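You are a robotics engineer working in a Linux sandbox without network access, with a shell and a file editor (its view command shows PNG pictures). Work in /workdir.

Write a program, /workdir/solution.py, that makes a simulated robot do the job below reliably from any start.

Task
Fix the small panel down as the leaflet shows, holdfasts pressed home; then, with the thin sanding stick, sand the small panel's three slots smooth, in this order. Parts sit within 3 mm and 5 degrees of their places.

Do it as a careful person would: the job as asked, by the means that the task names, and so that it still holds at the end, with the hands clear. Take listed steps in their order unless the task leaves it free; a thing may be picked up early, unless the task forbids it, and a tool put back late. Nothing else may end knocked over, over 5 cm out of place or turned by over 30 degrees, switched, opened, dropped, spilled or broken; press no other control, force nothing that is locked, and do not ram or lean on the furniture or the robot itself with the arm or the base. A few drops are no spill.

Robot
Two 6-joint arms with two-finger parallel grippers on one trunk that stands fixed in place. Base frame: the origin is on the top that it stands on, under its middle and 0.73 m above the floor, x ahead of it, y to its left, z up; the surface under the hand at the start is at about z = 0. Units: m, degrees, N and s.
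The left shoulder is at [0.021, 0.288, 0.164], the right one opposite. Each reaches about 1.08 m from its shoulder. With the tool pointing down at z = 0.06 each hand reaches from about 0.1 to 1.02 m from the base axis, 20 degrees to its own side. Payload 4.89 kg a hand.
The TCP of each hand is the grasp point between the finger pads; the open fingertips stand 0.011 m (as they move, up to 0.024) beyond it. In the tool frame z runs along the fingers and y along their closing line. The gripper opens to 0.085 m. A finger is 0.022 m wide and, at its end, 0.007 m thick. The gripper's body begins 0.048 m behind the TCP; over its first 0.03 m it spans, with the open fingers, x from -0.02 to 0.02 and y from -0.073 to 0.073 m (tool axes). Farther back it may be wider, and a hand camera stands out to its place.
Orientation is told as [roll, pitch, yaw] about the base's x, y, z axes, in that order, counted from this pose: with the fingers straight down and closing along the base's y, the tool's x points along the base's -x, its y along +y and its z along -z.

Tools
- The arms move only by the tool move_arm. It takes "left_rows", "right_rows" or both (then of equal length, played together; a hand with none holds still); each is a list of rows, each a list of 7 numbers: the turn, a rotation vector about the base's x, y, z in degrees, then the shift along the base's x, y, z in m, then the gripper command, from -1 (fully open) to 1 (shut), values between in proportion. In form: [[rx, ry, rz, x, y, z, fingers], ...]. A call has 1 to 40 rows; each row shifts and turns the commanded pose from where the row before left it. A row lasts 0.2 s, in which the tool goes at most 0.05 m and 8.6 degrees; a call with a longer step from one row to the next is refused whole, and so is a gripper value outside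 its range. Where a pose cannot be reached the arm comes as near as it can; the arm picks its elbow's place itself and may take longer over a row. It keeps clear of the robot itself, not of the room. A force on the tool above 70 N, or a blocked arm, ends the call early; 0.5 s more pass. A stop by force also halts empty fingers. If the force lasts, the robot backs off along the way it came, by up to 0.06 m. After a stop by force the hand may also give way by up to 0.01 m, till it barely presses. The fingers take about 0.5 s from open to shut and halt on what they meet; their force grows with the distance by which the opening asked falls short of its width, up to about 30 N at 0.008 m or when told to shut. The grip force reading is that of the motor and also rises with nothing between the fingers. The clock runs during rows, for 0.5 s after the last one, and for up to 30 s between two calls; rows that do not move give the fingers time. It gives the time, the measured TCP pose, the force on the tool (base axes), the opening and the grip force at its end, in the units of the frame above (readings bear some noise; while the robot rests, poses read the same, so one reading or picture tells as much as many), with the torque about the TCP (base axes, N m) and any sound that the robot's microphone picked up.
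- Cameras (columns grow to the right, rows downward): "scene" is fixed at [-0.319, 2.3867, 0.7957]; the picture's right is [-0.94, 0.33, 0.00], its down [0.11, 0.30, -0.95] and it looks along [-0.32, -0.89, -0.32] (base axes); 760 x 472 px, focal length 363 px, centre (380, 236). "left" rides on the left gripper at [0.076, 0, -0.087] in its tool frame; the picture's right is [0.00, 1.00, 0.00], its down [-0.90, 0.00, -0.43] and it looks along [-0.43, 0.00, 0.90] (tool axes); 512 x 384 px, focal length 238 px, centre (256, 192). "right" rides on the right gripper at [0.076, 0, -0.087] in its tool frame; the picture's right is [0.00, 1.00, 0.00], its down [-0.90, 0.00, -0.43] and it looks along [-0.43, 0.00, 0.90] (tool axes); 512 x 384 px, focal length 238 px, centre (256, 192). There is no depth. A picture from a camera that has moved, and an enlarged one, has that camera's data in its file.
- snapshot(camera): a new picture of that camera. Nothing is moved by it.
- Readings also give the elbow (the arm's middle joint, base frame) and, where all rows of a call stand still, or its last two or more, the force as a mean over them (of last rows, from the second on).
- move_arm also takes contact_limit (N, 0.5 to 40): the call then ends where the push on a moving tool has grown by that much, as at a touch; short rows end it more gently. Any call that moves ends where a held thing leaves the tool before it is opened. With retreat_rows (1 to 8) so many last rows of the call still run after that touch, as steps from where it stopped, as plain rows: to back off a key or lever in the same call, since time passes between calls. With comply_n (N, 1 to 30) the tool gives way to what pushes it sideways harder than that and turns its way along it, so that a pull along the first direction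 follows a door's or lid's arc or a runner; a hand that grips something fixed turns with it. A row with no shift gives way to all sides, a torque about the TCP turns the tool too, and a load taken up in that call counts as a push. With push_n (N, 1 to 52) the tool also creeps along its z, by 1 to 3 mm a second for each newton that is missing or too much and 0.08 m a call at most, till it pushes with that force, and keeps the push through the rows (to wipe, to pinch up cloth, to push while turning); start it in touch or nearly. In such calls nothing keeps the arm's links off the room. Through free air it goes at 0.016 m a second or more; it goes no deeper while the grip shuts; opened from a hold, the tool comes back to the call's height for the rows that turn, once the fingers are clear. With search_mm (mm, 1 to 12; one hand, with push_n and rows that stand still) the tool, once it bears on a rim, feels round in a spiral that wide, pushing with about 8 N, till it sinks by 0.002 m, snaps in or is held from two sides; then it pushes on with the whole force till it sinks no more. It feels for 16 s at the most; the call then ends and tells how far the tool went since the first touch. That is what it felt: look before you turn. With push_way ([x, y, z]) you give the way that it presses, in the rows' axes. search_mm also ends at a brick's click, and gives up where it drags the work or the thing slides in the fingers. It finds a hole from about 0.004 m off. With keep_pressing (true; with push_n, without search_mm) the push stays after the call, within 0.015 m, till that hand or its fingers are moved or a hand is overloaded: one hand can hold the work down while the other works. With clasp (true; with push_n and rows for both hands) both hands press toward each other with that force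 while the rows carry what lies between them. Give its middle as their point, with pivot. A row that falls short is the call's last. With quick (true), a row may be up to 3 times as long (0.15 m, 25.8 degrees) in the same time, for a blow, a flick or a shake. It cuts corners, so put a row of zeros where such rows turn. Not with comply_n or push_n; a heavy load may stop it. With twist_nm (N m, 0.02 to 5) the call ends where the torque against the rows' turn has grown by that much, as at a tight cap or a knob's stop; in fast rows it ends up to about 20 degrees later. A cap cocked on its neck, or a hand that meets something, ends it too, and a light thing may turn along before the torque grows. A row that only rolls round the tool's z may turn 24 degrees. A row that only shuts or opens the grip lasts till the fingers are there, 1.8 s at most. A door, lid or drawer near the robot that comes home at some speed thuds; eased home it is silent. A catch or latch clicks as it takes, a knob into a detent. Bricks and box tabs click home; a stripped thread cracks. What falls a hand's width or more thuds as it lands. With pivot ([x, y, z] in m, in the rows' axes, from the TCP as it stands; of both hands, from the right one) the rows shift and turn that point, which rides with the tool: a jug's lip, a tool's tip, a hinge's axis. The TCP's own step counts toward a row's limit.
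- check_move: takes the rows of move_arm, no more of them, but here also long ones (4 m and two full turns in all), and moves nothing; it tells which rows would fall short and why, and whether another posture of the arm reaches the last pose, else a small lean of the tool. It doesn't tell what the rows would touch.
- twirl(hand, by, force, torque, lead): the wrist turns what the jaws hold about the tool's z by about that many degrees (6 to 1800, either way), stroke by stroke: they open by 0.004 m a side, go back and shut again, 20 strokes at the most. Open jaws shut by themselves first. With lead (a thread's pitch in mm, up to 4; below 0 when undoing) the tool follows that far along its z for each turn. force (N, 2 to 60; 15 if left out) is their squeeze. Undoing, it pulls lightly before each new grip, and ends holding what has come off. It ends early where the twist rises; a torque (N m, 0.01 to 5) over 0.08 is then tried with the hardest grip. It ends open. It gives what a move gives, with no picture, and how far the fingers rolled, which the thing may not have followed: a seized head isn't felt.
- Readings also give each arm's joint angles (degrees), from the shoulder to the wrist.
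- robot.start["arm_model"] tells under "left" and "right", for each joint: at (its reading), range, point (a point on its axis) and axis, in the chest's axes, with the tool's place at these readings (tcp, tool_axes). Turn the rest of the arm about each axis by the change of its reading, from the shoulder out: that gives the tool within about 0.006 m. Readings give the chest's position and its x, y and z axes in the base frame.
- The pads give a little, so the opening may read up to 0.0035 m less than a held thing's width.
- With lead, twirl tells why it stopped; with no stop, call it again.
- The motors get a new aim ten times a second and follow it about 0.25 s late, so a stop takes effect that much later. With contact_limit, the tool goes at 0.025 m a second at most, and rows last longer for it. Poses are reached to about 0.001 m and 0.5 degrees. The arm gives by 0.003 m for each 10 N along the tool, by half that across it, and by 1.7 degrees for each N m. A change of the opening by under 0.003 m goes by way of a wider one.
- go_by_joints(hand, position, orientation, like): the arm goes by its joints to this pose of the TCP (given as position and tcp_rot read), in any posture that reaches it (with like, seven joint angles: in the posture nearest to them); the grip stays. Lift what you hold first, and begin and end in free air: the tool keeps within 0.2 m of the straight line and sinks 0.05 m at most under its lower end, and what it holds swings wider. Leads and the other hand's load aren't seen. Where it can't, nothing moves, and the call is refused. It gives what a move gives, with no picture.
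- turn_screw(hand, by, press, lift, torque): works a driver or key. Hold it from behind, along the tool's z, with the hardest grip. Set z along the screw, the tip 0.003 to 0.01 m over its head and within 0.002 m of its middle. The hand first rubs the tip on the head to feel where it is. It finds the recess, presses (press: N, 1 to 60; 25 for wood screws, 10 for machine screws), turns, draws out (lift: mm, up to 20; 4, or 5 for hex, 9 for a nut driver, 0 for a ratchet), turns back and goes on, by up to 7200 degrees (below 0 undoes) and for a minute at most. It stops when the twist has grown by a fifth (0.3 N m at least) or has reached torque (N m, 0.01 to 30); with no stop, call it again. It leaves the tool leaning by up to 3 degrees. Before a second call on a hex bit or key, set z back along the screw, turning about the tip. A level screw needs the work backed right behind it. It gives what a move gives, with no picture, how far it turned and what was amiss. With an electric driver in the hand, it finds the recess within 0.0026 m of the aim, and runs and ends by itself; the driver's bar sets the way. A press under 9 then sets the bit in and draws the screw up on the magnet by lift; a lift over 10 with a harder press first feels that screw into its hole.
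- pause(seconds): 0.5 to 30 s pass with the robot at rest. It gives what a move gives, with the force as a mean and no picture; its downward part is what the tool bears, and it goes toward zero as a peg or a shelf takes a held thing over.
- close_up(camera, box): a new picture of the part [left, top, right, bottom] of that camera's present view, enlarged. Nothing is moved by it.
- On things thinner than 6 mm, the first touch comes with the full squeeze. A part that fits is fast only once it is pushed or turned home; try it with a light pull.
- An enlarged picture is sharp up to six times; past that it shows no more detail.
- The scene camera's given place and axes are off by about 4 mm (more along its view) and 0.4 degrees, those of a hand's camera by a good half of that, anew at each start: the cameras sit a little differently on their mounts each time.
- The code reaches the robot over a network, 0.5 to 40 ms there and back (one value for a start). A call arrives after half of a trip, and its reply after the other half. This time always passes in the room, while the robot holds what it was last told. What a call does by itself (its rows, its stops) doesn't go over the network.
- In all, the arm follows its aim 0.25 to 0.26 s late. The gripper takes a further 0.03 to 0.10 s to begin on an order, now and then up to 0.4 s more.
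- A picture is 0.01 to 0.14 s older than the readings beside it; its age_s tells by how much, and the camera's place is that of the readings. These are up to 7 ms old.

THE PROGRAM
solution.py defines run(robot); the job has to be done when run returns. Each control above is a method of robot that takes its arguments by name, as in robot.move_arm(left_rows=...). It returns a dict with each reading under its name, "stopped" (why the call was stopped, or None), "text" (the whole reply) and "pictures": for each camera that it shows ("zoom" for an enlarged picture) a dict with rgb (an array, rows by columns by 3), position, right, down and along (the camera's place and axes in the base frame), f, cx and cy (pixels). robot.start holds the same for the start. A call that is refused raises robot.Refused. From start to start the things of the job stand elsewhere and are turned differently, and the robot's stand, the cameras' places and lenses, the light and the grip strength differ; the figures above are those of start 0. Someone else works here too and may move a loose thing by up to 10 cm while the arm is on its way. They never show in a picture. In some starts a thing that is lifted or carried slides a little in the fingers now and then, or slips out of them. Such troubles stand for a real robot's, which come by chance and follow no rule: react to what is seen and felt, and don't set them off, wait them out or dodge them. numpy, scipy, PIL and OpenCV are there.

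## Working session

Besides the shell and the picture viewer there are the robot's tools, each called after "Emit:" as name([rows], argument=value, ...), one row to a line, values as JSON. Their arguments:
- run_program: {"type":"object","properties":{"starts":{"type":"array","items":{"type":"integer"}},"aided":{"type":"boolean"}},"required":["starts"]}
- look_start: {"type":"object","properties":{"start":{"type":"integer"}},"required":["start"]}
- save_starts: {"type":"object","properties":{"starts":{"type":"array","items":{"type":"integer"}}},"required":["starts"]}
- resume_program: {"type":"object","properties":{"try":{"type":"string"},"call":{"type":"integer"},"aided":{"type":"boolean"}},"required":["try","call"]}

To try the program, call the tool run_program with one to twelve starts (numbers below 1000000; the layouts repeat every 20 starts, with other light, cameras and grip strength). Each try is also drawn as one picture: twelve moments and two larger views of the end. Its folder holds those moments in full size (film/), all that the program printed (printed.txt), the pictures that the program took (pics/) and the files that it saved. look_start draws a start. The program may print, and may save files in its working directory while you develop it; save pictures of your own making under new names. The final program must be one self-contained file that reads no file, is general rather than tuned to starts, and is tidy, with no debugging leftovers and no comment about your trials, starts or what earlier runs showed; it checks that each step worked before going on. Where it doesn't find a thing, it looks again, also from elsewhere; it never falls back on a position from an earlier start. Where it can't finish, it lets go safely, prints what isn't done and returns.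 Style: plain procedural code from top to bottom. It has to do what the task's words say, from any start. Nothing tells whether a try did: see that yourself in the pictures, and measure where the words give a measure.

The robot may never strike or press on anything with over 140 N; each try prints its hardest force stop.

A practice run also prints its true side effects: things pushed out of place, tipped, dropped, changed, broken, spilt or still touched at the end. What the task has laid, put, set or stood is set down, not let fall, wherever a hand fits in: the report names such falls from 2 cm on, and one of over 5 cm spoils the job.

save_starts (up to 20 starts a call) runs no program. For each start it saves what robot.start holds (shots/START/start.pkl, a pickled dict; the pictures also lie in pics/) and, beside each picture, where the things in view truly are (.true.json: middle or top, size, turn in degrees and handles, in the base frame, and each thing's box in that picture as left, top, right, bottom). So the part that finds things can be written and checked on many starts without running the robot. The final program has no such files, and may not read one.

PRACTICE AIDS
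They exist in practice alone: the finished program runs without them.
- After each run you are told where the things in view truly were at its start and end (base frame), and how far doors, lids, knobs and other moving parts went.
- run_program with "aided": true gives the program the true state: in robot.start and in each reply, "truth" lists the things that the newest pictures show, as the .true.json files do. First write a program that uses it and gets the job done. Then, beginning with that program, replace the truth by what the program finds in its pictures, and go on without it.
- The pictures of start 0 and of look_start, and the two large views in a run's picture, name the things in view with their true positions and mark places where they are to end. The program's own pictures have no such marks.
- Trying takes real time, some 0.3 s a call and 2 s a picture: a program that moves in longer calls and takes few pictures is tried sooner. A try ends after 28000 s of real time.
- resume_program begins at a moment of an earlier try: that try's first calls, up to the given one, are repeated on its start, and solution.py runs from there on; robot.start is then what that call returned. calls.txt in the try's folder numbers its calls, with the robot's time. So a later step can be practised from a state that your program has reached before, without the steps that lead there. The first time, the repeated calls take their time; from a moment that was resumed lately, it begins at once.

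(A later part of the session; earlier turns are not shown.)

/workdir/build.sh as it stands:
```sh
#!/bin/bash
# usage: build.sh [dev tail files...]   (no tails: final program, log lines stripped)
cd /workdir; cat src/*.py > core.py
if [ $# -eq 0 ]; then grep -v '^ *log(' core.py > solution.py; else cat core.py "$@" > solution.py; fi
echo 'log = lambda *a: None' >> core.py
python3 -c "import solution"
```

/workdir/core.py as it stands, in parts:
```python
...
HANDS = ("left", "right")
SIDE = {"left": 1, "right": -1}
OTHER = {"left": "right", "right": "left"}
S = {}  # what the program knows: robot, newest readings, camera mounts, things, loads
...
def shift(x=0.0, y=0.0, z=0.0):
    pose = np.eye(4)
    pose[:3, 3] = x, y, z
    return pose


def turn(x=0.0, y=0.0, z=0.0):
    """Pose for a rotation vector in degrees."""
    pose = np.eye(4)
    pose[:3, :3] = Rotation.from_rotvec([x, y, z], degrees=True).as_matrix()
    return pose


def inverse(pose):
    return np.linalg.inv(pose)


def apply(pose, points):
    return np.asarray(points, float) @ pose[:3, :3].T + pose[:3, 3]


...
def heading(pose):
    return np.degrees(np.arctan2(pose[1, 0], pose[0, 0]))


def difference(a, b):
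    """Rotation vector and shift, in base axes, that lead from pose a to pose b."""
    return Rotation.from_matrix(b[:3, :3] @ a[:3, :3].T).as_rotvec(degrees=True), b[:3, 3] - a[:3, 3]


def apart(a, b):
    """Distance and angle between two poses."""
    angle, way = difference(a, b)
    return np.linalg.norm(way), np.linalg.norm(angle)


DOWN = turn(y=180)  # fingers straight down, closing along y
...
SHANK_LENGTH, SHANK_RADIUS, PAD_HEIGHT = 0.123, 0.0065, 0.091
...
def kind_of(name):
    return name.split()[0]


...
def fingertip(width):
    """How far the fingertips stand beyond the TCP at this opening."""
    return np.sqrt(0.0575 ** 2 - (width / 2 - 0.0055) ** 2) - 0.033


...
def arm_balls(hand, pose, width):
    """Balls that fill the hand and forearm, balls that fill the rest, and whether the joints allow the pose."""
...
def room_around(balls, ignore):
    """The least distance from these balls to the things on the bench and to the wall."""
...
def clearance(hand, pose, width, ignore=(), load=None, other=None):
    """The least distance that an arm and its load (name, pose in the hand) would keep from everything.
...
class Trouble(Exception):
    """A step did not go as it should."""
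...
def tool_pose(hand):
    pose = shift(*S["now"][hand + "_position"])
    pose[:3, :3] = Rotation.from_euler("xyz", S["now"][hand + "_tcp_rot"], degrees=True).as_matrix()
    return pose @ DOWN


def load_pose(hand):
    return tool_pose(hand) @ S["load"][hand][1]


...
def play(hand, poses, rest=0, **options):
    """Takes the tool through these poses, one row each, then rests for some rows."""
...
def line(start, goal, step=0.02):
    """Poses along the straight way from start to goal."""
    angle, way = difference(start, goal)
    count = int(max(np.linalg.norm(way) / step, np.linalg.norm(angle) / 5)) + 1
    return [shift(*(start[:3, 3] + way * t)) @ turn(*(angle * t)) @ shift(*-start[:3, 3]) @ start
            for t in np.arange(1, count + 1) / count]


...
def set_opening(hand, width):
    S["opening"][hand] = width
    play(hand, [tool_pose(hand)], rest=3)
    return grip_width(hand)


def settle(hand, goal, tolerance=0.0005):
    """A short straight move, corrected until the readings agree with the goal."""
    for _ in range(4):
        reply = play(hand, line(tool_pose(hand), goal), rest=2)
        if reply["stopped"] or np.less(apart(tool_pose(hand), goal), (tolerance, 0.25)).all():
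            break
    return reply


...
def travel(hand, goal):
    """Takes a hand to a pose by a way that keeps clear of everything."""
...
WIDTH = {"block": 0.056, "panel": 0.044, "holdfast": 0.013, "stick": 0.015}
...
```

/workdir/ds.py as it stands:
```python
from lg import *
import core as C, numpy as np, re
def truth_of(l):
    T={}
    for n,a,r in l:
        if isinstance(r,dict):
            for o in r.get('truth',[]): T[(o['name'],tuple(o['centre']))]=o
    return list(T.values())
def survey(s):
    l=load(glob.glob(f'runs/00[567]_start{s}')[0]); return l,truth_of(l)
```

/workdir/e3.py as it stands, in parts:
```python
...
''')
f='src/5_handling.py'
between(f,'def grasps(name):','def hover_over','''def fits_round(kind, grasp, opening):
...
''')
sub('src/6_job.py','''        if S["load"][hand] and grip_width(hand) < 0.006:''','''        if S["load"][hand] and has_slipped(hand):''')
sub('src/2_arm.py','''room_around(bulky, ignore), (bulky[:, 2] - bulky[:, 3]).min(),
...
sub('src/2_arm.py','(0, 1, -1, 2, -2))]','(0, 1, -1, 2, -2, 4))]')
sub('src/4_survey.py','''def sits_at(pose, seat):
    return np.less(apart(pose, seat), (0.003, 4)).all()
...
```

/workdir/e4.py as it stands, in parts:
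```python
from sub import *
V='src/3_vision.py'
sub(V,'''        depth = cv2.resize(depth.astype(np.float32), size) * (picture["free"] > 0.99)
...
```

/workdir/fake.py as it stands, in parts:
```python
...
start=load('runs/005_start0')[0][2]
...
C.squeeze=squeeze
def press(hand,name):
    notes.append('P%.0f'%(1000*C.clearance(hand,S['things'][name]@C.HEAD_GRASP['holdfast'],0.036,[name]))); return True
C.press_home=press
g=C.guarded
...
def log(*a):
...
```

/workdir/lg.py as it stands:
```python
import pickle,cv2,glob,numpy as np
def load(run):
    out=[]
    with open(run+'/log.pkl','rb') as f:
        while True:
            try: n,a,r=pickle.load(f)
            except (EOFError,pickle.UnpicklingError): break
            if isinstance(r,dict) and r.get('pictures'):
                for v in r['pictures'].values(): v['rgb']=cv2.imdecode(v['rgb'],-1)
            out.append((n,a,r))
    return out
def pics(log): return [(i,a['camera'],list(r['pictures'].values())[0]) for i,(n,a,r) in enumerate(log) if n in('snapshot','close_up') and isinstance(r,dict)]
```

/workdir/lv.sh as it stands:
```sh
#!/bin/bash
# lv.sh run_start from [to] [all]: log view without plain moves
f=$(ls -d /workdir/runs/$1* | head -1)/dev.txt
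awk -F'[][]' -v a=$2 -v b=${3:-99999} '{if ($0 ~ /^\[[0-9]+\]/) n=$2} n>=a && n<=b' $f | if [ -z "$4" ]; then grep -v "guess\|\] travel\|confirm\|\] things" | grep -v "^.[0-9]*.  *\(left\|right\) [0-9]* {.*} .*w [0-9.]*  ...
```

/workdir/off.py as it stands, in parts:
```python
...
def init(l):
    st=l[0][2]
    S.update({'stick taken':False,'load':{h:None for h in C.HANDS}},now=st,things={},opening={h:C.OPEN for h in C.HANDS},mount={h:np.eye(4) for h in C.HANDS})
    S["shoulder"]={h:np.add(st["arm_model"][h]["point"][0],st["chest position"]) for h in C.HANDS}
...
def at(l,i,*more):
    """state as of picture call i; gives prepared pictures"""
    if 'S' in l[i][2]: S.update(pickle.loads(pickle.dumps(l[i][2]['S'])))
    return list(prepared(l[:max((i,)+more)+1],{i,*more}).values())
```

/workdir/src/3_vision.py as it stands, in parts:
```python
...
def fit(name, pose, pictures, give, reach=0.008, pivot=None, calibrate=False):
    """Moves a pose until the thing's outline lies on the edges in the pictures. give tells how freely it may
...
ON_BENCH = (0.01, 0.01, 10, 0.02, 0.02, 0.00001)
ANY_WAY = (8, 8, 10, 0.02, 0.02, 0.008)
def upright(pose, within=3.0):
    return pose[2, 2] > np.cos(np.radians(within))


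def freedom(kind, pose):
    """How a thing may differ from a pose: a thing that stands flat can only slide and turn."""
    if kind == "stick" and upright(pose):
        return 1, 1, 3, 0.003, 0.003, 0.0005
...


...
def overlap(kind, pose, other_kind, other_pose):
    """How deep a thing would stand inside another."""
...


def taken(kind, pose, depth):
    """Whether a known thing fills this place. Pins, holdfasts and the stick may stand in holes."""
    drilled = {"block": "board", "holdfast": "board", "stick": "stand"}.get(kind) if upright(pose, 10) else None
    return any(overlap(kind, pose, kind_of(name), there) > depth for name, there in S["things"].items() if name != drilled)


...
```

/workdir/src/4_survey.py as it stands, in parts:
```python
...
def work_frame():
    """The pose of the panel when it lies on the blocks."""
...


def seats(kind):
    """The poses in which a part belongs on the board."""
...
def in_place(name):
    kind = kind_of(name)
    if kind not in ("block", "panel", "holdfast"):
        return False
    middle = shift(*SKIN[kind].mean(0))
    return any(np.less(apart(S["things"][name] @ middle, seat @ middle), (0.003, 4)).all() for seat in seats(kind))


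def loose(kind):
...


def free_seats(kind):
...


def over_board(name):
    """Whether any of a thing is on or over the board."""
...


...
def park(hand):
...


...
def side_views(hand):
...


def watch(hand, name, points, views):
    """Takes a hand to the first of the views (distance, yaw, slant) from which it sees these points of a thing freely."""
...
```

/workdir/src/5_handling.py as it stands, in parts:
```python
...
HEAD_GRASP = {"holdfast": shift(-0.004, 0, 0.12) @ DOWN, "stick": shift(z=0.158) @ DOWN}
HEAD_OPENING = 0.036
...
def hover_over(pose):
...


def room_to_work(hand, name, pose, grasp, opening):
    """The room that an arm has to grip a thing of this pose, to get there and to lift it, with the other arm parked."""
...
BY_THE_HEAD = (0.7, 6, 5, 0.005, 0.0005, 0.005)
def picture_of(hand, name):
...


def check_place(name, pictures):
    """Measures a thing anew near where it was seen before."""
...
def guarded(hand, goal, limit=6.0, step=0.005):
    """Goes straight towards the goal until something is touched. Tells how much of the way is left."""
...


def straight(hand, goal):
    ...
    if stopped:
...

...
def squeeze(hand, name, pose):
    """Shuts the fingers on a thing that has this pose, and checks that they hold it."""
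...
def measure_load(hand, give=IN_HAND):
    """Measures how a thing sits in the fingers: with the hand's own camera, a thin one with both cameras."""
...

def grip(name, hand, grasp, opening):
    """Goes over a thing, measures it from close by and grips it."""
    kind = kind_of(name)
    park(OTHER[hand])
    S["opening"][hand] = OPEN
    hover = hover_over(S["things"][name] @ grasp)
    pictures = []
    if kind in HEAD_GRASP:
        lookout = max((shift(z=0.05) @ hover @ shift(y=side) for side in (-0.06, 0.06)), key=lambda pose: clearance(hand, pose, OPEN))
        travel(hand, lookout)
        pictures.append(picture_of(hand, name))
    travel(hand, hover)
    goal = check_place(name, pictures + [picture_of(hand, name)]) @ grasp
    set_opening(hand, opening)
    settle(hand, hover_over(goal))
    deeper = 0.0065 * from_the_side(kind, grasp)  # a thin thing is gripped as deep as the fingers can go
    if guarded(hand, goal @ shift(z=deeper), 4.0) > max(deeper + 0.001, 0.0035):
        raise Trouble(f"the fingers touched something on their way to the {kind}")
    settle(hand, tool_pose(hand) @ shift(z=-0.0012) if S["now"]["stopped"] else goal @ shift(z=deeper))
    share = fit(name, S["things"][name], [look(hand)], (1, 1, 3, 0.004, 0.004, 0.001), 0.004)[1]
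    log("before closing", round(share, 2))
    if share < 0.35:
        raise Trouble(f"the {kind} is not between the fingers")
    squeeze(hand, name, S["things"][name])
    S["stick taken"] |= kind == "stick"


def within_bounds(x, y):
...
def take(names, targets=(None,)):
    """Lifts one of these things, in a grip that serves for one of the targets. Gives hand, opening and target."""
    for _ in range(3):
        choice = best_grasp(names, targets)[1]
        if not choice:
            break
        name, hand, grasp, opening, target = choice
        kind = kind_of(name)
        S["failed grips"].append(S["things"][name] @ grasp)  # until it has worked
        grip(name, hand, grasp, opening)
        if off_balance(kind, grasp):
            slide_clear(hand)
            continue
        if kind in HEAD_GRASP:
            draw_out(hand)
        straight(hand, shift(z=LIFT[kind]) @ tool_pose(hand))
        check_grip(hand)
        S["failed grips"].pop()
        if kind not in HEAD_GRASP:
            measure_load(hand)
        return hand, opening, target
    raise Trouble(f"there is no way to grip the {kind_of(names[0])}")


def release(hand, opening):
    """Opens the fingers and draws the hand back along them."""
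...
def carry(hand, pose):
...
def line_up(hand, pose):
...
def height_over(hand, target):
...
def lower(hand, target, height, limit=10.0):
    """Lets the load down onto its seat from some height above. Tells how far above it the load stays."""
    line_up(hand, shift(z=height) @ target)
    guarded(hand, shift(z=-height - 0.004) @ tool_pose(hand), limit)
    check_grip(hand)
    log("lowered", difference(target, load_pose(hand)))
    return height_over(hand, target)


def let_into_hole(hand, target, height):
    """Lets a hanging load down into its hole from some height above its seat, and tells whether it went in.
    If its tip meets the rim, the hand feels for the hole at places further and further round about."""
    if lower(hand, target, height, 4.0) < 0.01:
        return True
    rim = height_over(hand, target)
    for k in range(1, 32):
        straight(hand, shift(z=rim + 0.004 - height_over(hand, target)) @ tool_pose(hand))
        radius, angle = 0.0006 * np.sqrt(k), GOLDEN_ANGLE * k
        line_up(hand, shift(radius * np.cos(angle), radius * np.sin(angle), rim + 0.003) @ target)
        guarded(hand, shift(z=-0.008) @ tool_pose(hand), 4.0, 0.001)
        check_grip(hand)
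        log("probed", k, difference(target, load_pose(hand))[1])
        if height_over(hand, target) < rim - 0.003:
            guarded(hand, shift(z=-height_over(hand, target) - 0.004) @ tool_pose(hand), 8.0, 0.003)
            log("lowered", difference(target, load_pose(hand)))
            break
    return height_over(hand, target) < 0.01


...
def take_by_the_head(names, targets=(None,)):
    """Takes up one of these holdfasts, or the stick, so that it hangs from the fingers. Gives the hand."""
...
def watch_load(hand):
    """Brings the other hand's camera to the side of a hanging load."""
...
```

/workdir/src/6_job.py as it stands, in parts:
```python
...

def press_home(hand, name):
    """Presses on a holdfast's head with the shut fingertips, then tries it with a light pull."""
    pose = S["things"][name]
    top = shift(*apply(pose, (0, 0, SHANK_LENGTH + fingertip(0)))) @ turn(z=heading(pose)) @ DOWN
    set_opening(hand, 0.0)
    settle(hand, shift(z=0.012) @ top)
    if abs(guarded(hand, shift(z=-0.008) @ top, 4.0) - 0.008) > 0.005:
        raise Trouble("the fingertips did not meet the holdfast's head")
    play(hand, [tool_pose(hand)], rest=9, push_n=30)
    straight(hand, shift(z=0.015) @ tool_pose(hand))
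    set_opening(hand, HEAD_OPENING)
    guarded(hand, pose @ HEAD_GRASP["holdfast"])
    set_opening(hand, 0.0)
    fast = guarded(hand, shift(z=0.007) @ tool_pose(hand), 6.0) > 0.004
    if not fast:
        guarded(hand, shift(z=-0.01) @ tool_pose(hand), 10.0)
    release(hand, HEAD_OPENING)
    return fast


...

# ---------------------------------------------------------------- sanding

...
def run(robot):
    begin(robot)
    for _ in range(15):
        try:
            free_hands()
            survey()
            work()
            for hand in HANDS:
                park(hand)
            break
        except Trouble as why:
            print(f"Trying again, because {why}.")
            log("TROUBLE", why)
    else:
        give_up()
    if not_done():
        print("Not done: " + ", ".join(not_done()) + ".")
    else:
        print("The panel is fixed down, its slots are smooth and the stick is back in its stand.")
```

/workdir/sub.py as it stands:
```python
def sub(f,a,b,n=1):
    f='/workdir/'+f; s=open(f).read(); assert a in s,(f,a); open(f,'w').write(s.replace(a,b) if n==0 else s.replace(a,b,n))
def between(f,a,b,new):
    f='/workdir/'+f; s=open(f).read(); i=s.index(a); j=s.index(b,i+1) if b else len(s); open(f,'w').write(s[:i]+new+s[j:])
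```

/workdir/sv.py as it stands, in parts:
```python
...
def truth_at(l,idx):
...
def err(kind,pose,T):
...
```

View /workdir/v/a.png

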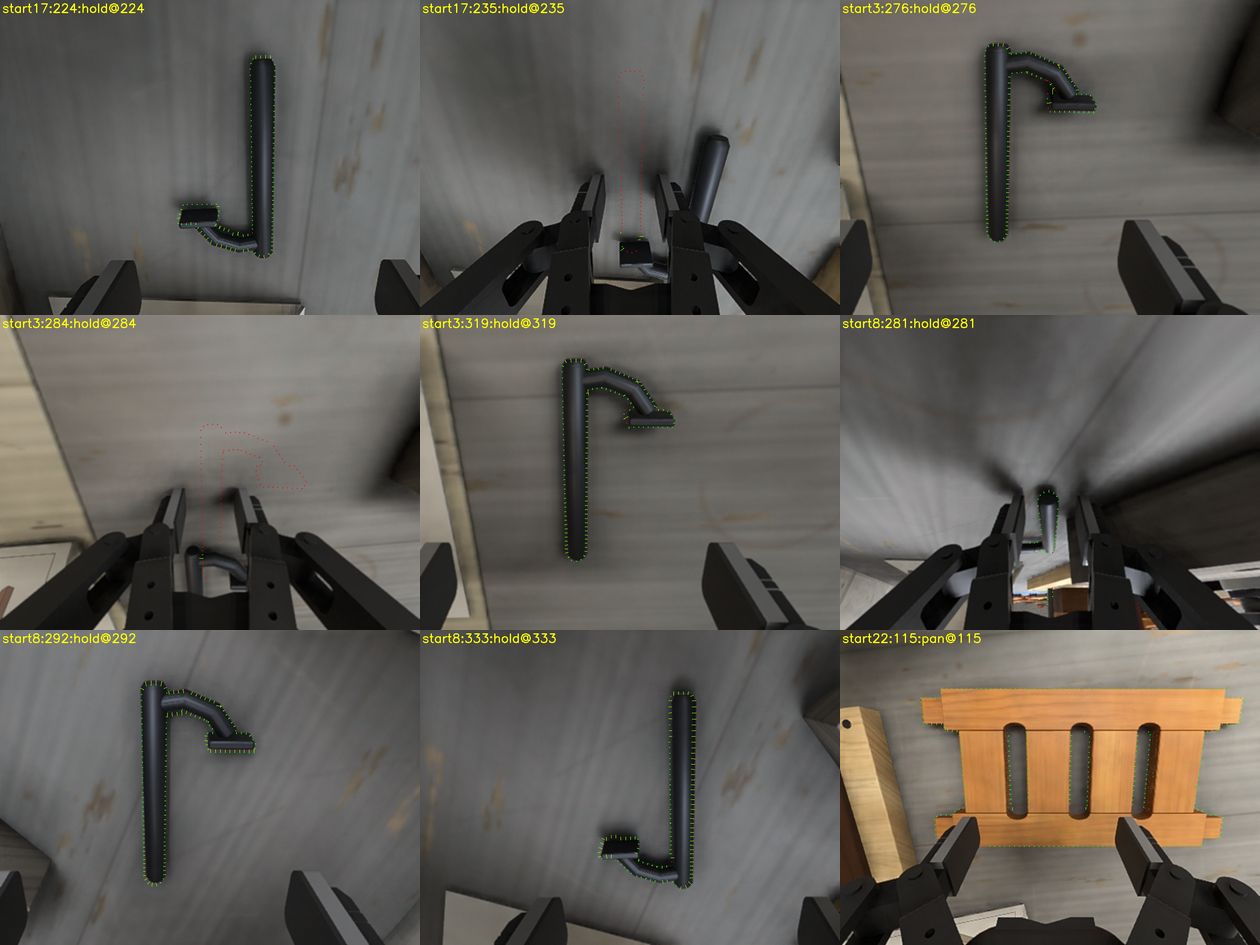

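```bash
cd /workdir && cat > t18.py <<'EOF'
from off import *
import sys
def show(run,i0,i1):
    l=load('runs/'+run); init(l)
    for i in range(i0,i1):
        n,a,r=l[i]
        if n=='move_arm':
            h='left' if 'left_rows' in a else 'right'
            print(i,h,r[h+'_position'],r[h+'_tcp_rot'],r[h+'_contact_force'],r[h+'_wrist_torque'],r[h+'_joint angles'],r['clock'],(r['stopped'] or '')[:20])
        elif 'truth' in r: print(i,[(o['name'][:8],o['centre']) for o in r['truth'] if o['name'][:5] in('holdf','small','beare')])
show('019_start3',319,329); show('019_start22',115,128); show('019_start31',54,66)
l=load('runs/019_start3'); init(l); at(l,319); S['now']=l[325][2]
o,i,_=C.arm_balls('right',C.tool_pose('right'),0.034)
for n in S['things']: print(n,round(C.room_around(o,[m for m in S['things'] if m!=n]),3),end='; ')
EOF
python3 t18.py | cut -c1-260
```

```text
319 [('bearer b', [0.315, 0.206, 0.057]), ('bearer b', [0.315, -0.012, 0.057]), ('small pa', [0.316, 0.098, 0.085]), ('holdfast', [0.626, -0.409, 0.009]), ('holdfast', [0.394, 0.196, 0.067])]
320 right [0.6203, -0.4301, 0.1182] [0.2, 0.3, -2.0] [-0.2, 0.1, 0.4] [0.02, -0.01, -0.01] [-14.9, 15.8, 0.0, 107.0, 122.5, 89.9, -12.9] 479.8 
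321 right [0.6145, -0.4502, 0.1191] [9.1, -0.4, -1.4] [-0.3, -1.2, -0.1] [-0.01, 0.0, 0.04] [-21.0, 15.0, 0.0, 107.7, 120.0, 81.3, -19.8] 481.1 
322 right [0.6146, -0.4502, 0.1191] [9.6, -0.2, -1.4] [-0.5, 0.0, -0.3] [0.0, 0.01, 0.0] [-21.2, 15.1, 0.0, 107.5, 119.6, 80.9, -20.0] 482.2 
323 right [0.6147, -0.4506, 0.1183] [9.7, -0.5, -1.0] [-0.4, 0.3, -0.7] [0.02, 0.01, -0.01] [-21.3, 15.1, 0.0, 107.7, 119.9, 80.7, -20.6] 483.3 
324 right [0.6147, -0.4506, 0.1183] [9.7, -0.5, -1.0] [0.0, -0.5, -0.8] [0.02, 0.03, 0.01] [-21.3, 15.1, 0.0, 107.7, 119.9, 80.7, -20.6] 484.4 
325 right [0.6154, -0.4455, 0.0883] [9.3, -0.7, -1.2] [-0.2, 0.3, 0.7] [-0.01, 0.03, 0.02] [-20.6, 17.5, 0.0, 109.9, 124.9, 81.0, -19.7] 486.7 stopped in row 9 (ri
326 left [0.3955, 0.4799, 0.4014] [-0.2, 11.2, -0.1] [0.6, 0.2, 0.5] [0.0, 0.0, -0.01] [-29.2, -16.1, 0.0, 93.8, 67.8, 95.3, -28.8] 488.0 
327 right [0.6157, -0.446, 0.0882] [9.8, -0.5, -1.2] [-0.3, 0.5, 0.4] [-0.03, -0.02, -0.01] [-20.9, 17.6, 0.0, 109.7, 124.4, 80.6, -20.0] 489.5 
328 right [0.6126, -0.4615, 0.1765] [9.8, -0.5, -1.2] [0.8, -0.2, -0.3] [0.06, 0.01, 0.0] [-22.5, 11.1, 0.0, 103.0, 111.0, 80.7, -21.7] 494.2 
115 [('bearer b', [0.315, 0.206, 0.057]), ('bearer b', [0.315, -0.012, 0.057]), ('small pa', [0.3, 0.469, 0.01])]
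116 left [0.3246, 0.4338, 0.1141] [-0.1, 14.8, -6.1] [1.1, 0.1, 0.5] [0.01, 0.0, -0.01] [-25.6, -19.2, 0.0, 139.1, 107.1, 97.6, -30.9] 226.0 
117 left [0.326, 0.4323, 0.1141] [0.2, 15.2, -6.0] [-0.3, 0.2, -0.5] [-0.01, 0.02, -0.01] [-24.9, -18.6, 0.0, 138.7, 107.1, 97.9, -30.0] 227.1 
118 left [0.326, 0.4334, 0.114] [-0.1, 14.8, -6.1] [-0.1, -0.2, -0.7] [-0.01, 0.01, 0.02] [-25.4, -19.0, 0.0, 138.9, 107.2, 97.6, -30.7] 228.3 
119 left [0.3255, 0.4327, 0.114] [0.2, 15.2, -5.5] [-0.4, -0.1, 0.5] [-0.03, 0.01, 0.0] [-25.1, -18.8, 0.0, 138.8, 107.0, 97.9, -29.7] 229.4 
120 left [0.3255, 0.4327, 0.114] [-0.1, 14.8, -6.1] [-0.5, 0.1, -1.0] [0.0, 0.0, 0.01] [-25.3, -19.1, 0.0, 139.0, 107.2, 97.6, -30.6] 230.5 
121 left [0.3062, 0.4344, 0.0424] [0.0, 14.8, -6.1] [0.2, -0.3, 1.8] [0.0, -0.02, 0.02] [-27.3, -12.8, 0.0, 148.5, 123.3, 98.0, -32.6] 234.5 stopped in row 17 (l
122 left [0.3062, 0.4344, 0.0423] [0.0, 14.8, -6.1] [0.1, 0.0, 0.7] [-0.03, 0.01, 0.02] [-27.3, -12.8, 0.0, 148.5, 123.3, 98.0, -32.6] 236.0 
123 left [0.3301, 0.4323, 0.1277] [-0.1, 15.4, -6.1] [-0.2, 0.4, 0.6] [-0.04, 0.01, 0.03] [-24.7, -19.0, 0.0, 136.6, 104.2, 97.7, -29.9] 240.6 
124 left [0.3301, 0.4323, 0.1277] [-0.1, 15.4, -6.1] [0.2, -0.4, 0.0] [0.0, 0.0, 0.03] [-24.7, -19.0, 0.0, 136.6, 104.2, 97.7, -29.9] 242.1 
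125 right [0.3972, -0.4774, 0.4006] [-0.1, 10.9, 0.3] [0.0, -0.9, 0.6] [0.01, 0.01, 0.0] [-28.7, -16.2, 0.0, 94.0, 68.3, 95.3, -28.6] 243.4 
126 [('bearer b', [0.315, 0.206, 0.057]), ('bearer b', [0.315, -0.012, 0.057]), ('small pa', [0.366, 0.516, 0.01])]
127 left [0.4181, 0.4201, 0.4029] [0.0, 10.8, -0.3] [-0.3, -0.5, -0.3] [-0.01, -0.01, -0.01] [-19.4, -13.8, 0.0, 91.8, 67.8, 93.6, -19.4] 246.2 
54 [('bearer b', [0.312, -0.361, 0.032]), ('bearer b', [0.356, -0.483, 0.032]), ('small pa', [0.27, 0.248, 0.01]), ('holdfast', [0.52, -0.128, 0.009]), ('holdfast', [0.372, -0.309, 0.013])]
55 right [0.3553, -0.4821, 0.1364] [-0.4, -0.1, -9.3] [0.3, -0.5, 0.3] [-0.01, 0.01, -0.01] [-38.0, -25.6, 0.0, 141.2, 115.9, 90.3, -28.7] 101.3 
56 right [0.3553, -0.4822, 0.1364] [0.1, -0.1, -8.8] [-0.3, -0.9, 0.1] [-0.01, -0.02, 0.05] [-38.4, -25.6, 0.0, 141.1, 115.6, 89.9, -29.6] 102.4 
57 right [0.3548, -0.4823, 0.1378] [0.1, 0.4, -8.7] [0.7, 0.1, -0.2] [0.01, -0.01, 0.01] [-38.2, -25.5, 0.0, 140.7, 114.8, 90.2, -29.4] 103.5 
58 right [0.3547, -0.4823, 0.1377] [0.1, -0.1, -9.3] [-0.7, -0.4, 0.4] [-0.02, -0.03, 0.0] [-38.4, -25.9, 0.0, 141.0, 115.2, 89.9, -29.2] 104.6 
59 right [0.3548, -0.4824, 0.137] [0.1, -0.1, -8.8] [-0.6, 0.5, 0.1] [-0.04, 0.03, -0.02] [-38.4, -25.8, 0.0, 141.1, 115.4, 89.9, -29.7] 105.7 
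60 right [0.3549, -0.4824, 0.0646] [0.0, -0.1, -8.7] [0.0, 0.4, 2.2] [-0.05, 0.0, 0.06] [-38.3, -16.2, 0.0, 148.8, 132.7, 90.0, -29.6] 109.7 stopped in row 17 (r
61 left [0.3983, 0.4793, 0.4003] [0.0, 11.1, 0.0] [-0.6, 0.5, -0.7] [-0.05, -0.02, -0.02] [-28.9, -15.9, 0.0, 93.8, 68.2, 95.3, -28.5] 111.0 
62 right [0.3551, -0.4818, 0.065] [0.1, -0.1, -8.8] [-0.2, 0.1, 0.4] [-0.02, -0.02, 0.0] [-38.3, -16.3, 0.0, 148.8, 132.6, 89.9, -29.6] 112.5 
63 right [0.3551, -0.4813, 0.1549] [0.1, -0.1, -8.8] [0.0, -0.1, 0.9] [0.0, -0.02, -0.02] [-38.2, -27.2, 0.0, 138.9, 111.8, 89.9, -29.5] 117.0 
64 right [0.3551, -0.4813, 0.1548] [0.1, -0.1, -8.8] [0.0, -0.5, 0.1] [-0.03, 0.01, 0.01] [-38.2, -27.2, 0.0, 138.9, 111.8, 89.9, -29.5] 118.3 
65 [('bearer b', [0.312, -0.361, 0.032]), ('bearer b', [0.271, -0.491, 0.032]), ('small pa', [0.27, 0.248, 0.01]), ('holdfast', [0.52, -0.128, 0.009]), ('holdfast', [0.372, -0.309, 0.013])]
board 0.064; leaflet 0.064; leaflet 2 -0.004; stand 0.064; stick 0.064; block 2 0.064; block 0.064; panel 0.064; holdfast 2 0.064; holdfast 0.051; 
```

```bash
cd /workdir && grep -n -A12 "^def lying\|^def freedom\|^def refit" src_old3/3_vision.py; grep -h "check holdfast" runs/018_start*/dev.txt | sed 's/array//g;s/[()]//g;s/  */ /g' | head -30
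```

```text
224:def freedom(kind, pose):
225-    """How a thing may differ from a pose: a thing that stands flat can only slide and turn."""
226-    if kind == "stick" and upright(pose):
227-        return 1, 1, 3, 0.003, 0.003, 0.0005
228-    return ON_BENCH if kind != "holdfast" and upright(pose, 0.5) else ANY_WAY
229-
230-
231-# ---------------------------------------------------------------- searching the bench
232-
233-CELL = 0.003
234-MAP_X, MAP_Y = np.arange(-0.09, 0.81, CELL), np.arange(-0.99, 0.75, CELL)
235-
236-
--
285:def lying(kind, height):
286-    """The ways in which a holdfast or the stick lies on a level top: pose, outline height and headings."""
287-    middle = {"holdfast": shift(0.02, 0, -0.06), "stick": shift(z=-0.1)}[kind]
288-    turns = {"holdfast": (turn(x=90), turn(x=-90)), "stick": (turn(y=90),)}[kind]
289-    return [(shift(z=height + 0.008) @ way @ middle, height + 0.008, range(0, 360, 5)) for way in turns]
290-
291-
292-PANEL_TOP = BOARD_HEIGHT + BLOCK_HEIGHT + PANEL_HEIGHT
293-# For each kind: how many there may be, the least agreement, and its ways to rest, the usual ones first.
294-SOUGHT = {"board": (1, 0.5, [[(shift(z=BOARD_HEIGHT), BOARD_HEIGHT, range(-30, 31, 3))]]),
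295-          "leaflet": (2, 0.45, [[(np.eye(4), 0.0, range(-30, 31, 3))]]),
296-          "stand": (1, 0.5, [[(np.eye(4), STAND_HEIGHT, range(0, 360, 4))]]),
297-          "panel": (1, 0.55, [[(shift(z=z), z + PANEL_HEIGHT, range(0, 180, 3))] for z in (0, 0.03, 0.075)]),
--
308:def refit(name, pose, pictures):
309-    kind = kind_of(name)
310-    pivot = pose if kind == "stick" and upright(pose) else None
311-    return fit(name, pose, pictures, freedom(kind, pose), pivot=pivot)
312-
313-
314-def overlap(kind, pose, other_kind, other_pose):
315-    """How deep a thing would stand inside another."""
316-    points = SKIN[kind] if kind in SKIN else np.vstack([PARTS[kind][0], PARTS[kind][0].mean(0)])
317-    return -depth_outside(other_kind, apply(inverse(other_pose) @ pose, points)).min()
318-
319-
320-def taken(kind, pose, depth):
[183] check holdfast 0.91 [ 1.8587, -2.2628, 0.5116], [-0.0007, 0.0013, 0.0045]
[242] check holdfast 0.87 [1.2491, 0.3659, 0.076 ], [-0.0007, 0.0019, 0.0001]
[258] check holdfast 0.87 [-0.3256, 0.0108, -0.3456], [-0.0001, -0.0005, -0.0005]
[266] check holdfast 2 0.97 [ 2.0067, -2.9299, -0.1463], [ 0.0009, -0.0002, -0.001 ]
[319] check holdfast 2 0.91 [0.3439, 0.1203, 0.6536], [-0.0005, 0.0007, -0.0008]
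[335] check holdfast 2 0.92 [0.0341, 0.0192, 0.0058], [ 0. , -0.0002, 0.0002]
[112] check holdfast 0.87 [1.2125, 1.357 , 0.0768], [0. , 0.0004, 0.0012]
[166] check holdfast 0.88 [-2.2957, 0.1717, 0.2724], [ 0.0001, -0.0007, -0.0017]
[217] check holdfast 0.92 [ 0.4444, -0.0021, 0.0372], [-0.0004, 0.0005, -0.0001]
[233] check holdfast 0.91 [0.3713, 0.0007, 0.2087], [ 0. , 0.0009, -0. ]
[241] check holdfast 2 0.13 [-2.3495, -0.8135, -0.7266], [0.0009, 0.0016, 0.0026]
[276] check holdfast 2 0.8 [ 0.1095, 2.4744, -0.1889], [-0.0007, 0.0005, 0.0024]
[319] check holdfast 2 0.15 [-2.9425, 4.6016, 0.3837], [0.0024, 0.0004, 0.0057]
[354] check holdfast 2 0.12 [-2.2983, 0.8666, 0.2938], [ 0.0008, -0.0004, 0.0025]
[389] check holdfast 2 0.85 [-0.4404, 1.3942, -0.12 ], [-0.0005, 0.0008, 0.0034]
[431] check holdfast 2 0.16 [-0.104 , -0.6895, 0.3132], [ 0.0015, -0.0005, -0.002 ]
[466] check holdfast 2 0.91 [1.9843, 3.2303, 0.0202], [0.0004, 0.001 , 0.0015]
[512] check holdfast 2 0.78 [-0.9785, 0.1965, 0.0622], [-0.0005, 0.0003, 0.0019]
[567] check holdfast 2 0.87 [ 0.0763, -0.2278, 0.4942], [ 0.0002, -0.0001, -0.0007]
[583] check holdfast 2 0.87 [0.7185, 0.0106, 0.2783], [-0.0001, 0.0015, -0.0001]
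[117] check holdfast 2 0.85 [0.897 , 3.9374, 0.0217], [-0.0003, 0.0021, 0.0012]
[192] check holdfast 0.97 [1.2841, 0.2486, 0.0194], [ 0.0003, 0.0005, -0.0016]
[243] check holdfast 0.91 [ 0.4552, 0.3544, -0.0837], [-0.0004, 0.0006, 0. ]
[259] check holdfast 0.92 [-0.3553, 0.1095, -0.6456], [-0.0001, -0.0013, 0.0001]
[267] check holdfast 2 0.92 [ 0.0217, -0.5272, -0.2939], [-0.0005, 0.0014, 0.0008]
[308] check holdfast 2 0.84 [ 0.0668, 2.0129, -0.0101], [0. , 0.0001, 0. ]
[415] check holdfast 2 0.91 [ 0.3218, 2.5559, -0.0153], [-0.0004, 0.0009, -0.0001]
[456] check holdfast 2 0.92 [-0.3539, 0.4044, -0.0573], [-0.0005, 0.0013, 0.0004]
[497] check holdfast 2 0.83 [ 0.5684, 0.1491, -0.0473], [-0.0004, 0.0014, -0.0013]
[538] check holdfast 2 0.91 [-0.9684, -1.8353, 0.1002], [-0.0004, 0.001 , -0.0012]
```

```bash
cd /workdir && ./lv.sh 019_start8 254 263 all | cut -c1-110; grep -h -B1 "way (" runs/019_start*/dev.txt | grep -o "F \[.*\] w" | tr '\n' ' ' | sed 's/  */ /g'
```

```text
[254] right 22 {'contact_limit': 4.0} [ 0.5781 -0.2154 0.0272] F [-0.4 -0.4 0.6] w 0.034 ["stopped in row 21 r
[255] right 3 {} [ 0.5782 -0.2165 0.0284] F [0.4 0.3 0.1] w 0.034 
[256] right 3 {} [ 0.5782 -0.2165 0.0284] F [ 0.1 -0.1 0.2] w 0.034 
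[257] right 3 {} [ 0.5781 -0.2154 0.0283] F [-0.1 0.8 -0.4] w 0.034 
[258] right 3 {} [ 0.5781 -0.2154 0.0283] F [-0.5 -0.5 0.2] w 0.034 
[259] before closing 0.89
[260] right 4 {} [ 0.5784 -0.2167 0.0286] F [1.1 0.5 0.2] w 0.0139 
[260] way [0., 0., 0.], [0.035 , 0.0606, 0. ]
[261] right 17 {'contact_limit': 5.0} [ 0.5783 -0.2158 0.0286] F [-0.2 -0.1 0.8] w 0.0139 ["stopped in row 2 r
[262] right 12 {'contact_limit': 4.0} [ 0.5783 -0.2158 0.0286] F [0. 0.6 0.2] w 0.0139 ["stopped in row 2 righ
[263] right 4 {} [ 0.5782 -0.2158 0.0286] F [0. 0. 0.3] w 0.025 
F [1.2 0.6 1. ] w F [ 0.8 -0.8 -0.1] w F [0.6 1. 0.2] w F [1.3 0.2 0.9] w F [-0.7 1.1 0.1] w F [0.3 0.8 0.1] w F [-0.2 -0.1 -0.2] w F [ 0. 1.1 -0.1] w F [-1.7 -0.3 9.8] w F [ 0.8 -0.8 -0.2] w F [-1.6 -1.1 0.8] w F [ 0.1 -2. 0.8] w F [-0.5 -0.6 0.1] w F [ 0.1 -0.9 -0.2] w F [-0.5 0.1 0.1] w F [-0.5 -0.5 1.5] w F [ 0. -0.7 0.6] w F [-0.4 1.6 1. ] w F [ 0.2 -1. 0.1] w F [-0.5 0.4 -0.3] w F [2.4 0.7 7.1] w F [ 0.1 -0.1 1.1] w F [-1.2 0.7 2.3] w F [-0.8 -0.7 -0.1] w F [0.6 0.3 0.1] w F [ 1. 0.2 -0.2] w F [ 0.3 -0.7 0.3] w F [-0.8 -1.1 0.1] w F [0. 1.9 7.5] w F [0. 0.1 0.3] w F [ 0.4 -0.7 -0.1] w F [-0.1 1. 1.5] w F [-0.2 0.6 0. ] w F [ 3.5 -2.9 8.8] w F [ 0.3 -0.1 0.3] w F [-0.4 -1.5 3.1] w F [ 0.1 -0.6 0.1] w F [1.1 0.5 0.2] w F [-0.4 -0.5 0.1] w F [ 0.2 -0.1 0.3] w F [-0.2 -0.8 -0.4] w F [-4.3 -4. 18.9] w F [-1.7 0.5 -0.1] w F [ 1.1 0.7 -0.9] w 
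```

```bash
cd /workdir && cat > e5.py <<'EOF'
from sub import *
V='src/3_vision.py'; H='src/5_handling.py'; J='src/6_job.py'; U='src/4_survey.py'
between(V,'def refit(name, pose, pictures):','def overlap(','''def lying_flat(pose):
    """The nearest pose in which a holdfast lies on the bare bench, on its shank and an edge of its pad."""
    along = shift(*apply(pose, (0, 0, 0.06))[:2], SHANK_RADIUS) @ turn(z=heading(pose @ turn(y=-90))) @ turn(y=90) @ shift(z=-0.06)
    return min((along @ turn(z=angle) for angle in (83, -83)), key=lambda flat: apart(flat, pose)[1])


def refit(name, pose, pictures):
    """Fits a thing to pictures. It is taken to lie flat unless a tilt agrees clearly better."""
    kind = kind_of(name)
    pivot = pose if kind == "stick" and upright(pose) else None
    pose, share = fit(name, pose, pictures, freedom(kind, pose), pivot=pivot)
    if kind == "holdfast" and np.less(apart(pose, lying_flat(pose)), (0.02, 18)).all():
        flat, flat_share = fit(name, lying_flat(pose), pictures, ON_BENCH)
        if flat_share > share - 0.06 and not taken(kind, flat, 0.003):
            return flat, flat_share
    return pose, share


''')
sub(V,'''for name, there in S["things"].items() if name != drilled)''','''for name, there in S["things"].items()
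               if name not in (drilled, ignore))''')
sub(V,'def taken(kind, pose, depth):','def taken(kind, pose, depth, ignore=None):')
sub(V,'not taken(kind, flat, 0.003)','not taken(kind, flat, 0.003, name)')
sub(H,'''    """Goes over a thing, measures it from close by and grips it."""''','''    """Goes over a thing, measures it from close by and grips it. Tells whether there was still room for that."""''')
sub(H,'''    set_opening(hand, opening)
    settle(hand, hover_over(goal))
    deeper''','''    if room_to_work(hand, name, S["things"][name], grasp, opening) < 0:
        return False
    set_opening(hand, opening)
    settle(hand, hover_over(goal))
    deeper''')
sub(H,'''    S["stick taken"] |= kind == "stick"
''','''    S["stick taken"] |= kind == "stick"
    return True
''')
sub(H,'''        grip(name, hand, grasp, opening)
        if off''','''        if not grip(name, hand, grasp, opening):
            continue
        if off''')
sub(H,'''    for _ in range(3):
        choice = best''','''    for _ in range(4):
        choice = best''')
sub(H,'guarded(hand, shift(z=-height - 0.004) @ tool_pose(hand), limit)','guarded(hand, shift(z=-height - 0.009) @ tool_pose(hand), limit)')
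sub(H,'shift(z=-height_over(hand, target) - 0.004)','shift(z=-height_over(hand, target) - 0.009)')
sub(U,'(0.003, 4)).all() for seat','(0.003, 5)).all() for seat')
between(J,'def press_home(hand, name):','# ---------------------------------------------------------------- sanding','''def stand_in_hole(hand, target):
    """Lets a holdfast that hangs over its hole down till its pad lies on the panel, and lets go."""
    name = S["load"][hand][0]
    for _ in range(3):
        straight(hand, shift(z=0.035 - height_over(hand, target)) @ tool_pose(hand))
        measure_load(hand, BY_THE_HEAD)
        line_up(hand, shift(z=0.03) @ target)
        measure_load(hand, BY_THE_HEAD)
        if let_into_hole(hand, target, 0.028):
            release(hand, HEAD_OPENING)
            S["things"][name] = target
            return
    raise Trouble("the holdfast does not go into its hole")


def press_home(hand, pose):
    """Presses on a holdfast's head with the shut fingertips."""
    top = shift(*apply(pose, (0, 0, SHANK_LENGTH + fingertip(0)))) @ turn(z=heading(pose)) @ DOWN
    set_opening(hand, 0.0)
    settle(hand, shift(z=0.012) @ top)
    if abs(guarded(hand, shift(z=-0.008) @ top, 4.0) - 0.008) > 0.005:
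        raise Trouble("the fingertips did not meet the holdfast's head")
    play(hand, [tool_pose(hand)], rest=9, push_n=30)
    straight(hand, shift(z=0.015) @ tool_pose(hand))


def holds_fast(hand, name):
    """Tries a holdfast with a light pull. If it comes up, it stays in the hand."""
    pose = S["things"][name]
    set_opening(hand, HEAD_OPENING)
    if guarded(hand, pose @ HEAD_GRASP["holdfast"]) > 0.004:
        raise Trouble("the fingers touched something on their way to the holdfast's head")
    squeeze(hand, name, pose)
    if guarded(hand, shift(z=0.007) @ tool_pose(hand), 6.0) < 0.004:
        return False
    release(hand, HEAD_OPENING)
    S["things"][name] = pose
    return True


def fasten(name, hand=None):
    """Presses home a holdfast that stands in its hole. One that stands askew is first set right."""
    seat = min(seats("holdfast"), key=lambda pose: apart(pose, S["things"][name])[0])
    if not hand:
        hand = max(HANDS, key=lambda either: SIDE[either] * (inverse(work_frame()) @ seat)[1, 3])
        park(OTHER[hand])
        travel(hand, hover_over(seat @ HEAD_GRASP["holdfast"]))
        watch(OTHER[hand], name, apply(seat, [[0, 0, 0.03], [0, 0, 0.11]]), side_views(OTHER[hand]))
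    for _ in range(3):
        pose = check_place(name, [picture_of(either, name) for either in HANDS])
        square = in_place(name) and apart(pose, seat)[1] < 2.5
        if square:
            press_home(hand, pose)
        if holds_fast(hand, name):
            break
        stand_in_hole(hand, seat)
    else:
        raise Trouble("the holdfast does not hold fast")
    if not square:
        press_home(hand, pose)
        release(hand, HEAD_OPENING)
    check_place(name, [picture_of(either, name) for either in HANDS])
    log("seated", difference(seat, S["things"][name]))
    if not in_place(name):
        raise Trouble("the holdfast does not sit in its place")
    S["fast"].add(name)


def set_holdfast():
    """Takes a holdfast up, stands it in its hole with the pad on the panel, and presses it home."""
    hand = take_by_the_head([name for name in loose("holdfast") if over_board(name)] or loose("holdfast"))
    name = S["load"][hand][0]
    target = max(free_seats("holdfast"), key=lambda pose: SIDE[hand] * pose[1, 3])
    carry(hand, shift(z=0.085) @ target)
    straight(hand, shift(z=-0.05) @ tool_pose(hand))
    watch_load(hand)
    stand_in_hole(hand, target)
    fasten(name, hand)


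''')
sub('fake.py','''def press(hand,name):
    notes.append('P%.0f'%(1000*C.clearance(hand,S['things'][name]@C.HEAD_GRASP['holdfast'],0.036,[name]))); return True
C.press_home=press''','''C.press_home=lambda *a:None
def press(hand,name):
    notes.append('P%.0f'%(1000*C.clearance(hand,S['things'][name]@C.HEAD_GRASP['holdfast'],0.036,[name]))); return True
C.holds_fast=press''')
EOF
python3 e5.py && ./build.sh dev/keep.py dev/rec.py && cat > t19.py <<'EOF'
import os; os.environ['OMP_NUM_THREADS']='1'
from sv import *
import sys,re
# every close check of a lying holdfast: free fit vs new refit, against the truth
for run in sys.argv[1:]:
    l=load('runs/'+run); init(l)
    for m in re.finditer(r'\[(\d+)\] check (holdfast ?2?) ',open(f'runs/{run}/dev.txt').read()):
        i=int(m[1]); n=m[2].strip()
        if l[i-3][0] not in('snapshot','close_up'): continue
        P=at(l,i,i-3); k=S['things'][n]
        if C.upright(k,20): continue
        T=truth_at(l,[i,i-3]); a,sa=C.fit(n,k,P,C.ANY_WAY); b,sb=C.refit(n,k,P)
        print(run[4:],i,'known %.1f free %.1f %.2f new %.1f %.2f'%(err('holdfast',k,T),err('holdfast',a,T),sa,err('holdfast',b,T),sb),'flat' if abs(b[2,3]-0.0065)<3e-4 else '')
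EOF
python3 t19.py 019_start8 019_start3 019_start31 019_start24 > o1.txt 2>&1 & python3 t19.py 019_start17 019_start14 018_start11 > o2.txt 2>&1; wait; cat o1.txt o2.txt
```

```text
start8 57 known 3.5 free 1.3 0.92 new 1.5 0.97 flat
start8 165 known 0.7 free 1.9 0.93 new 1.7 0.96 flat
start8 248 known 2.5 free 1.6 0.82 new 1.7 0.80 flat
start8 270 known 0.9 free 2.0 0.77 new 4.8 0.73 flat
start8 292 known 1.9 free 2.7 0.80 new 0.8 0.82 flat
start8 333 known 1.1 free 6.0 0.75 new 6.0 0.75 
start8 376 known 1.3 free 0.9 0.91 new 0.8 0.94 flat
start3 196 known 3.0 free 1.1 0.86 new 1.0 0.89 flat
start3 276 known 2.5 free 3.6 0.92 new 2.1 0.95 flat
start3 319 known 3.0 free 3.5 0.94 new 1.4 0.96 flat
start3 360 known 1.4 free 0.9 0.86 new 1.1 0.85 flat
start31 151 known 0.8 free 1.1 0.89 new 1.1 0.89 
start31 203 known 0.9 free 1.3 0.94 new 0.6 0.95 flat
start31 282 known 1.3 free 1.1 0.61 new 0.7 0.60 flat
start24 57 known 1.3 free 0.7 0.90 new 0.7 0.90 
start24 163 known 2.1 free 1.3 0.96 new 1.2 0.95 flat
start24 240 known 0.8 free 1.4 0.91 new 0.6 0.96 flat
start17 149 known 1.2 free 1.2 0.87 new 1.3 0.87 flat
start17 224 known 2.2 free 0.7 0.90 new 0.7 0.91 flat
start17 270 known 2.0 free 1.4 0.88 new 1.1 0.90 flat
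start14 236 known 0.9 free 1.3 0.94 new 1.3 0.93 flat
start14 304 known 1.7 free 1.7 0.82 new 1.7 0.82 
start14 380 known 1.7 free 0.4 0.90 new 0.6 0.91 flat
start11 112 known 1.8 free 1.6 0.88 new 1.6 0.88 
start11 166 known 1.6 free 0.9 0.87 new 0.6 0.94 flat
start11 241 known 2.2 free 1.7 0.67 new 1.9 0.66 flat
start11 276 known 1.4 free 1.3 0.78 new 0.6 0.78 flat
start11 319 known 1.2 free 2.5 0.63 new 2.5 0.63 
start11 354 known 1.0 free 1.4 0.72 new 1.2 0.74 flat
start11 389 known 1.2 free 2.0 0.74 new 0.5 0.76 flat
start11 431 known 1.5 free 1.5 0.66 new 1.4 0.66 flat
start11 466 known 1.3 free 0.3 0.85 new 0.4 0.87 flat
start11 512 known 1.2 free 1.7 0.80 new 0.7 0.76 flat
```

```bash
cd /workdir && cat > e6.py <<'EOF'
from sub import *
V='src/3_vision.py'
between(V,'def refit(name, pose, pictures):','def overlap(','''def refit(name, guess, pictures):
    """Fits a thing to pictures. It is taken to lie flat unless a tilt agrees clearly better."""
    kind = kind_of(name)
    pose, share = fit(name, guess, pictures, freedom(kind, guess), pivot=guess if kind == "stick" and upright(guess) else None)
    if kind == "holdfast":
        for near in [near for near in (guess, pose) if np.less(apart(near, lying_flat(near)), (0.02, 18)).all()][:1]:
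            flat, flat_share = fit(name, lying_flat(near), pictures, ON_BENCH)
            if flat_share > share - 0.06 and not taken(kind, flat, 0.003, name):
                return flat, flat_share
    if kind in ("block", "panel") and 0.15 < share < 0.75:
        tilted, tilted_share = fit(name, fit(name, pose, pictures, ANY_WAY, 0.016)[0], pictures, ANY_WAY)
        if tilted_share > share + 0.1:
            return tilted, tilted_share
    return pose, share


''')
sub('src/6_job.py','for _ in range(15):','for _ in range(25):')
EOF
python3 e6.py; cat > dev/drop.py <<'EOF'


_play = play
_drop = {}
def play(hand, poses, rest=0, **options):
    """practice only: lets go of a carried thing now and then, to exercise the recovery"""
    if not _drop:
        _drop.update(rng=np.random.default_rng(int(abs(S["robot"].start["left_position"][0]) * 1e4 + S["robot"].start["pictures"]["left"]["rgb"].sum()) % 100000), left=5, per={})
    load = S["load"][hand]
    if load and not options and len(poses) >= 6 and _drop["left"] and not S["load"][OTHER[hand]]:
        kind = kind_of(load[0])
        if _drop["per"].get(kind, 0) < 2 and _drop["rng"].random() < {"block": 0.45, "panel": 0.55, "holdfast": 0.14, "stick": 0.14}[kind]:
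            _drop["left"] -= 1; _drop["per"][kind] = _drop["per"].get(kind, 0) + 1
            cut = int(_drop["rng"].integers(2, len(poses)))
            _play(hand, poses[:cut])
            log("DROP", load[0], load_pose(hand)[:3, 3])
            S["opening"][hand] = WIDTH[kind] + 0.012
            _play(hand, [tool_pose(hand)], rest=3)
            if tool_pose(hand)[2, 3] < 0.2:
                _play(hand, line(tool_pose(hand), shift(z=0.07) @ tool_pose(hand)))
            S["opening"][hand] = 0.0
            _play(hand, [tool_pose(hand)], rest=3)
            return {"stopped": "DROPPED"}
    return _play(hand, poses, rest, **options)
EOF
./build.sh dev/keep.py dev/drop.py dev/rec.py && python3 t19.py 019_start8 | tail -4; timeout 500 python3 fake.py 0 3
```

```text
start8 270 known 0.9 free 2.0 0.77 new 1.4 0.79 flat
start8 292 known 1.9 free 2.7 0.80 new 0.8 0.82 flat
start8 333 known 1.1 free 6.0 0.75 new 6.0 0.75 
start8 376 known 1.3 free 0.9 0.91 new 0.8 0.94 flat
0 |part r0/18 |part r0/19 |part l14/15 |hold r0/19 M8 P19 |hold l0/1 M10 P19 |sand r0/19 |insp OK 24s
3 |part r0/19 |part r29/6 |part l15/15 |hold r0/19 M8 P19 |hold r9/15 M8 P19 |sand r0/18 |insp OK 11s
```

```bash
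cd /workdir && sed -i 's/flat_share > share - 0.06 and/flat_share > share - 0.12 and/' src/3_vision.py && ./build.sh dev/keep.py dev/drop.py dev/rec.py && python3 t19.py 019_start8 019_start31 019_start14| grep -v "flat$"
```

```text
start31 151 known 0.8 free 1.1 0.89 new 1.1 0.89 
start14 304 known 1.7 free 1.7 0.82 new 1.7 0.82 
```

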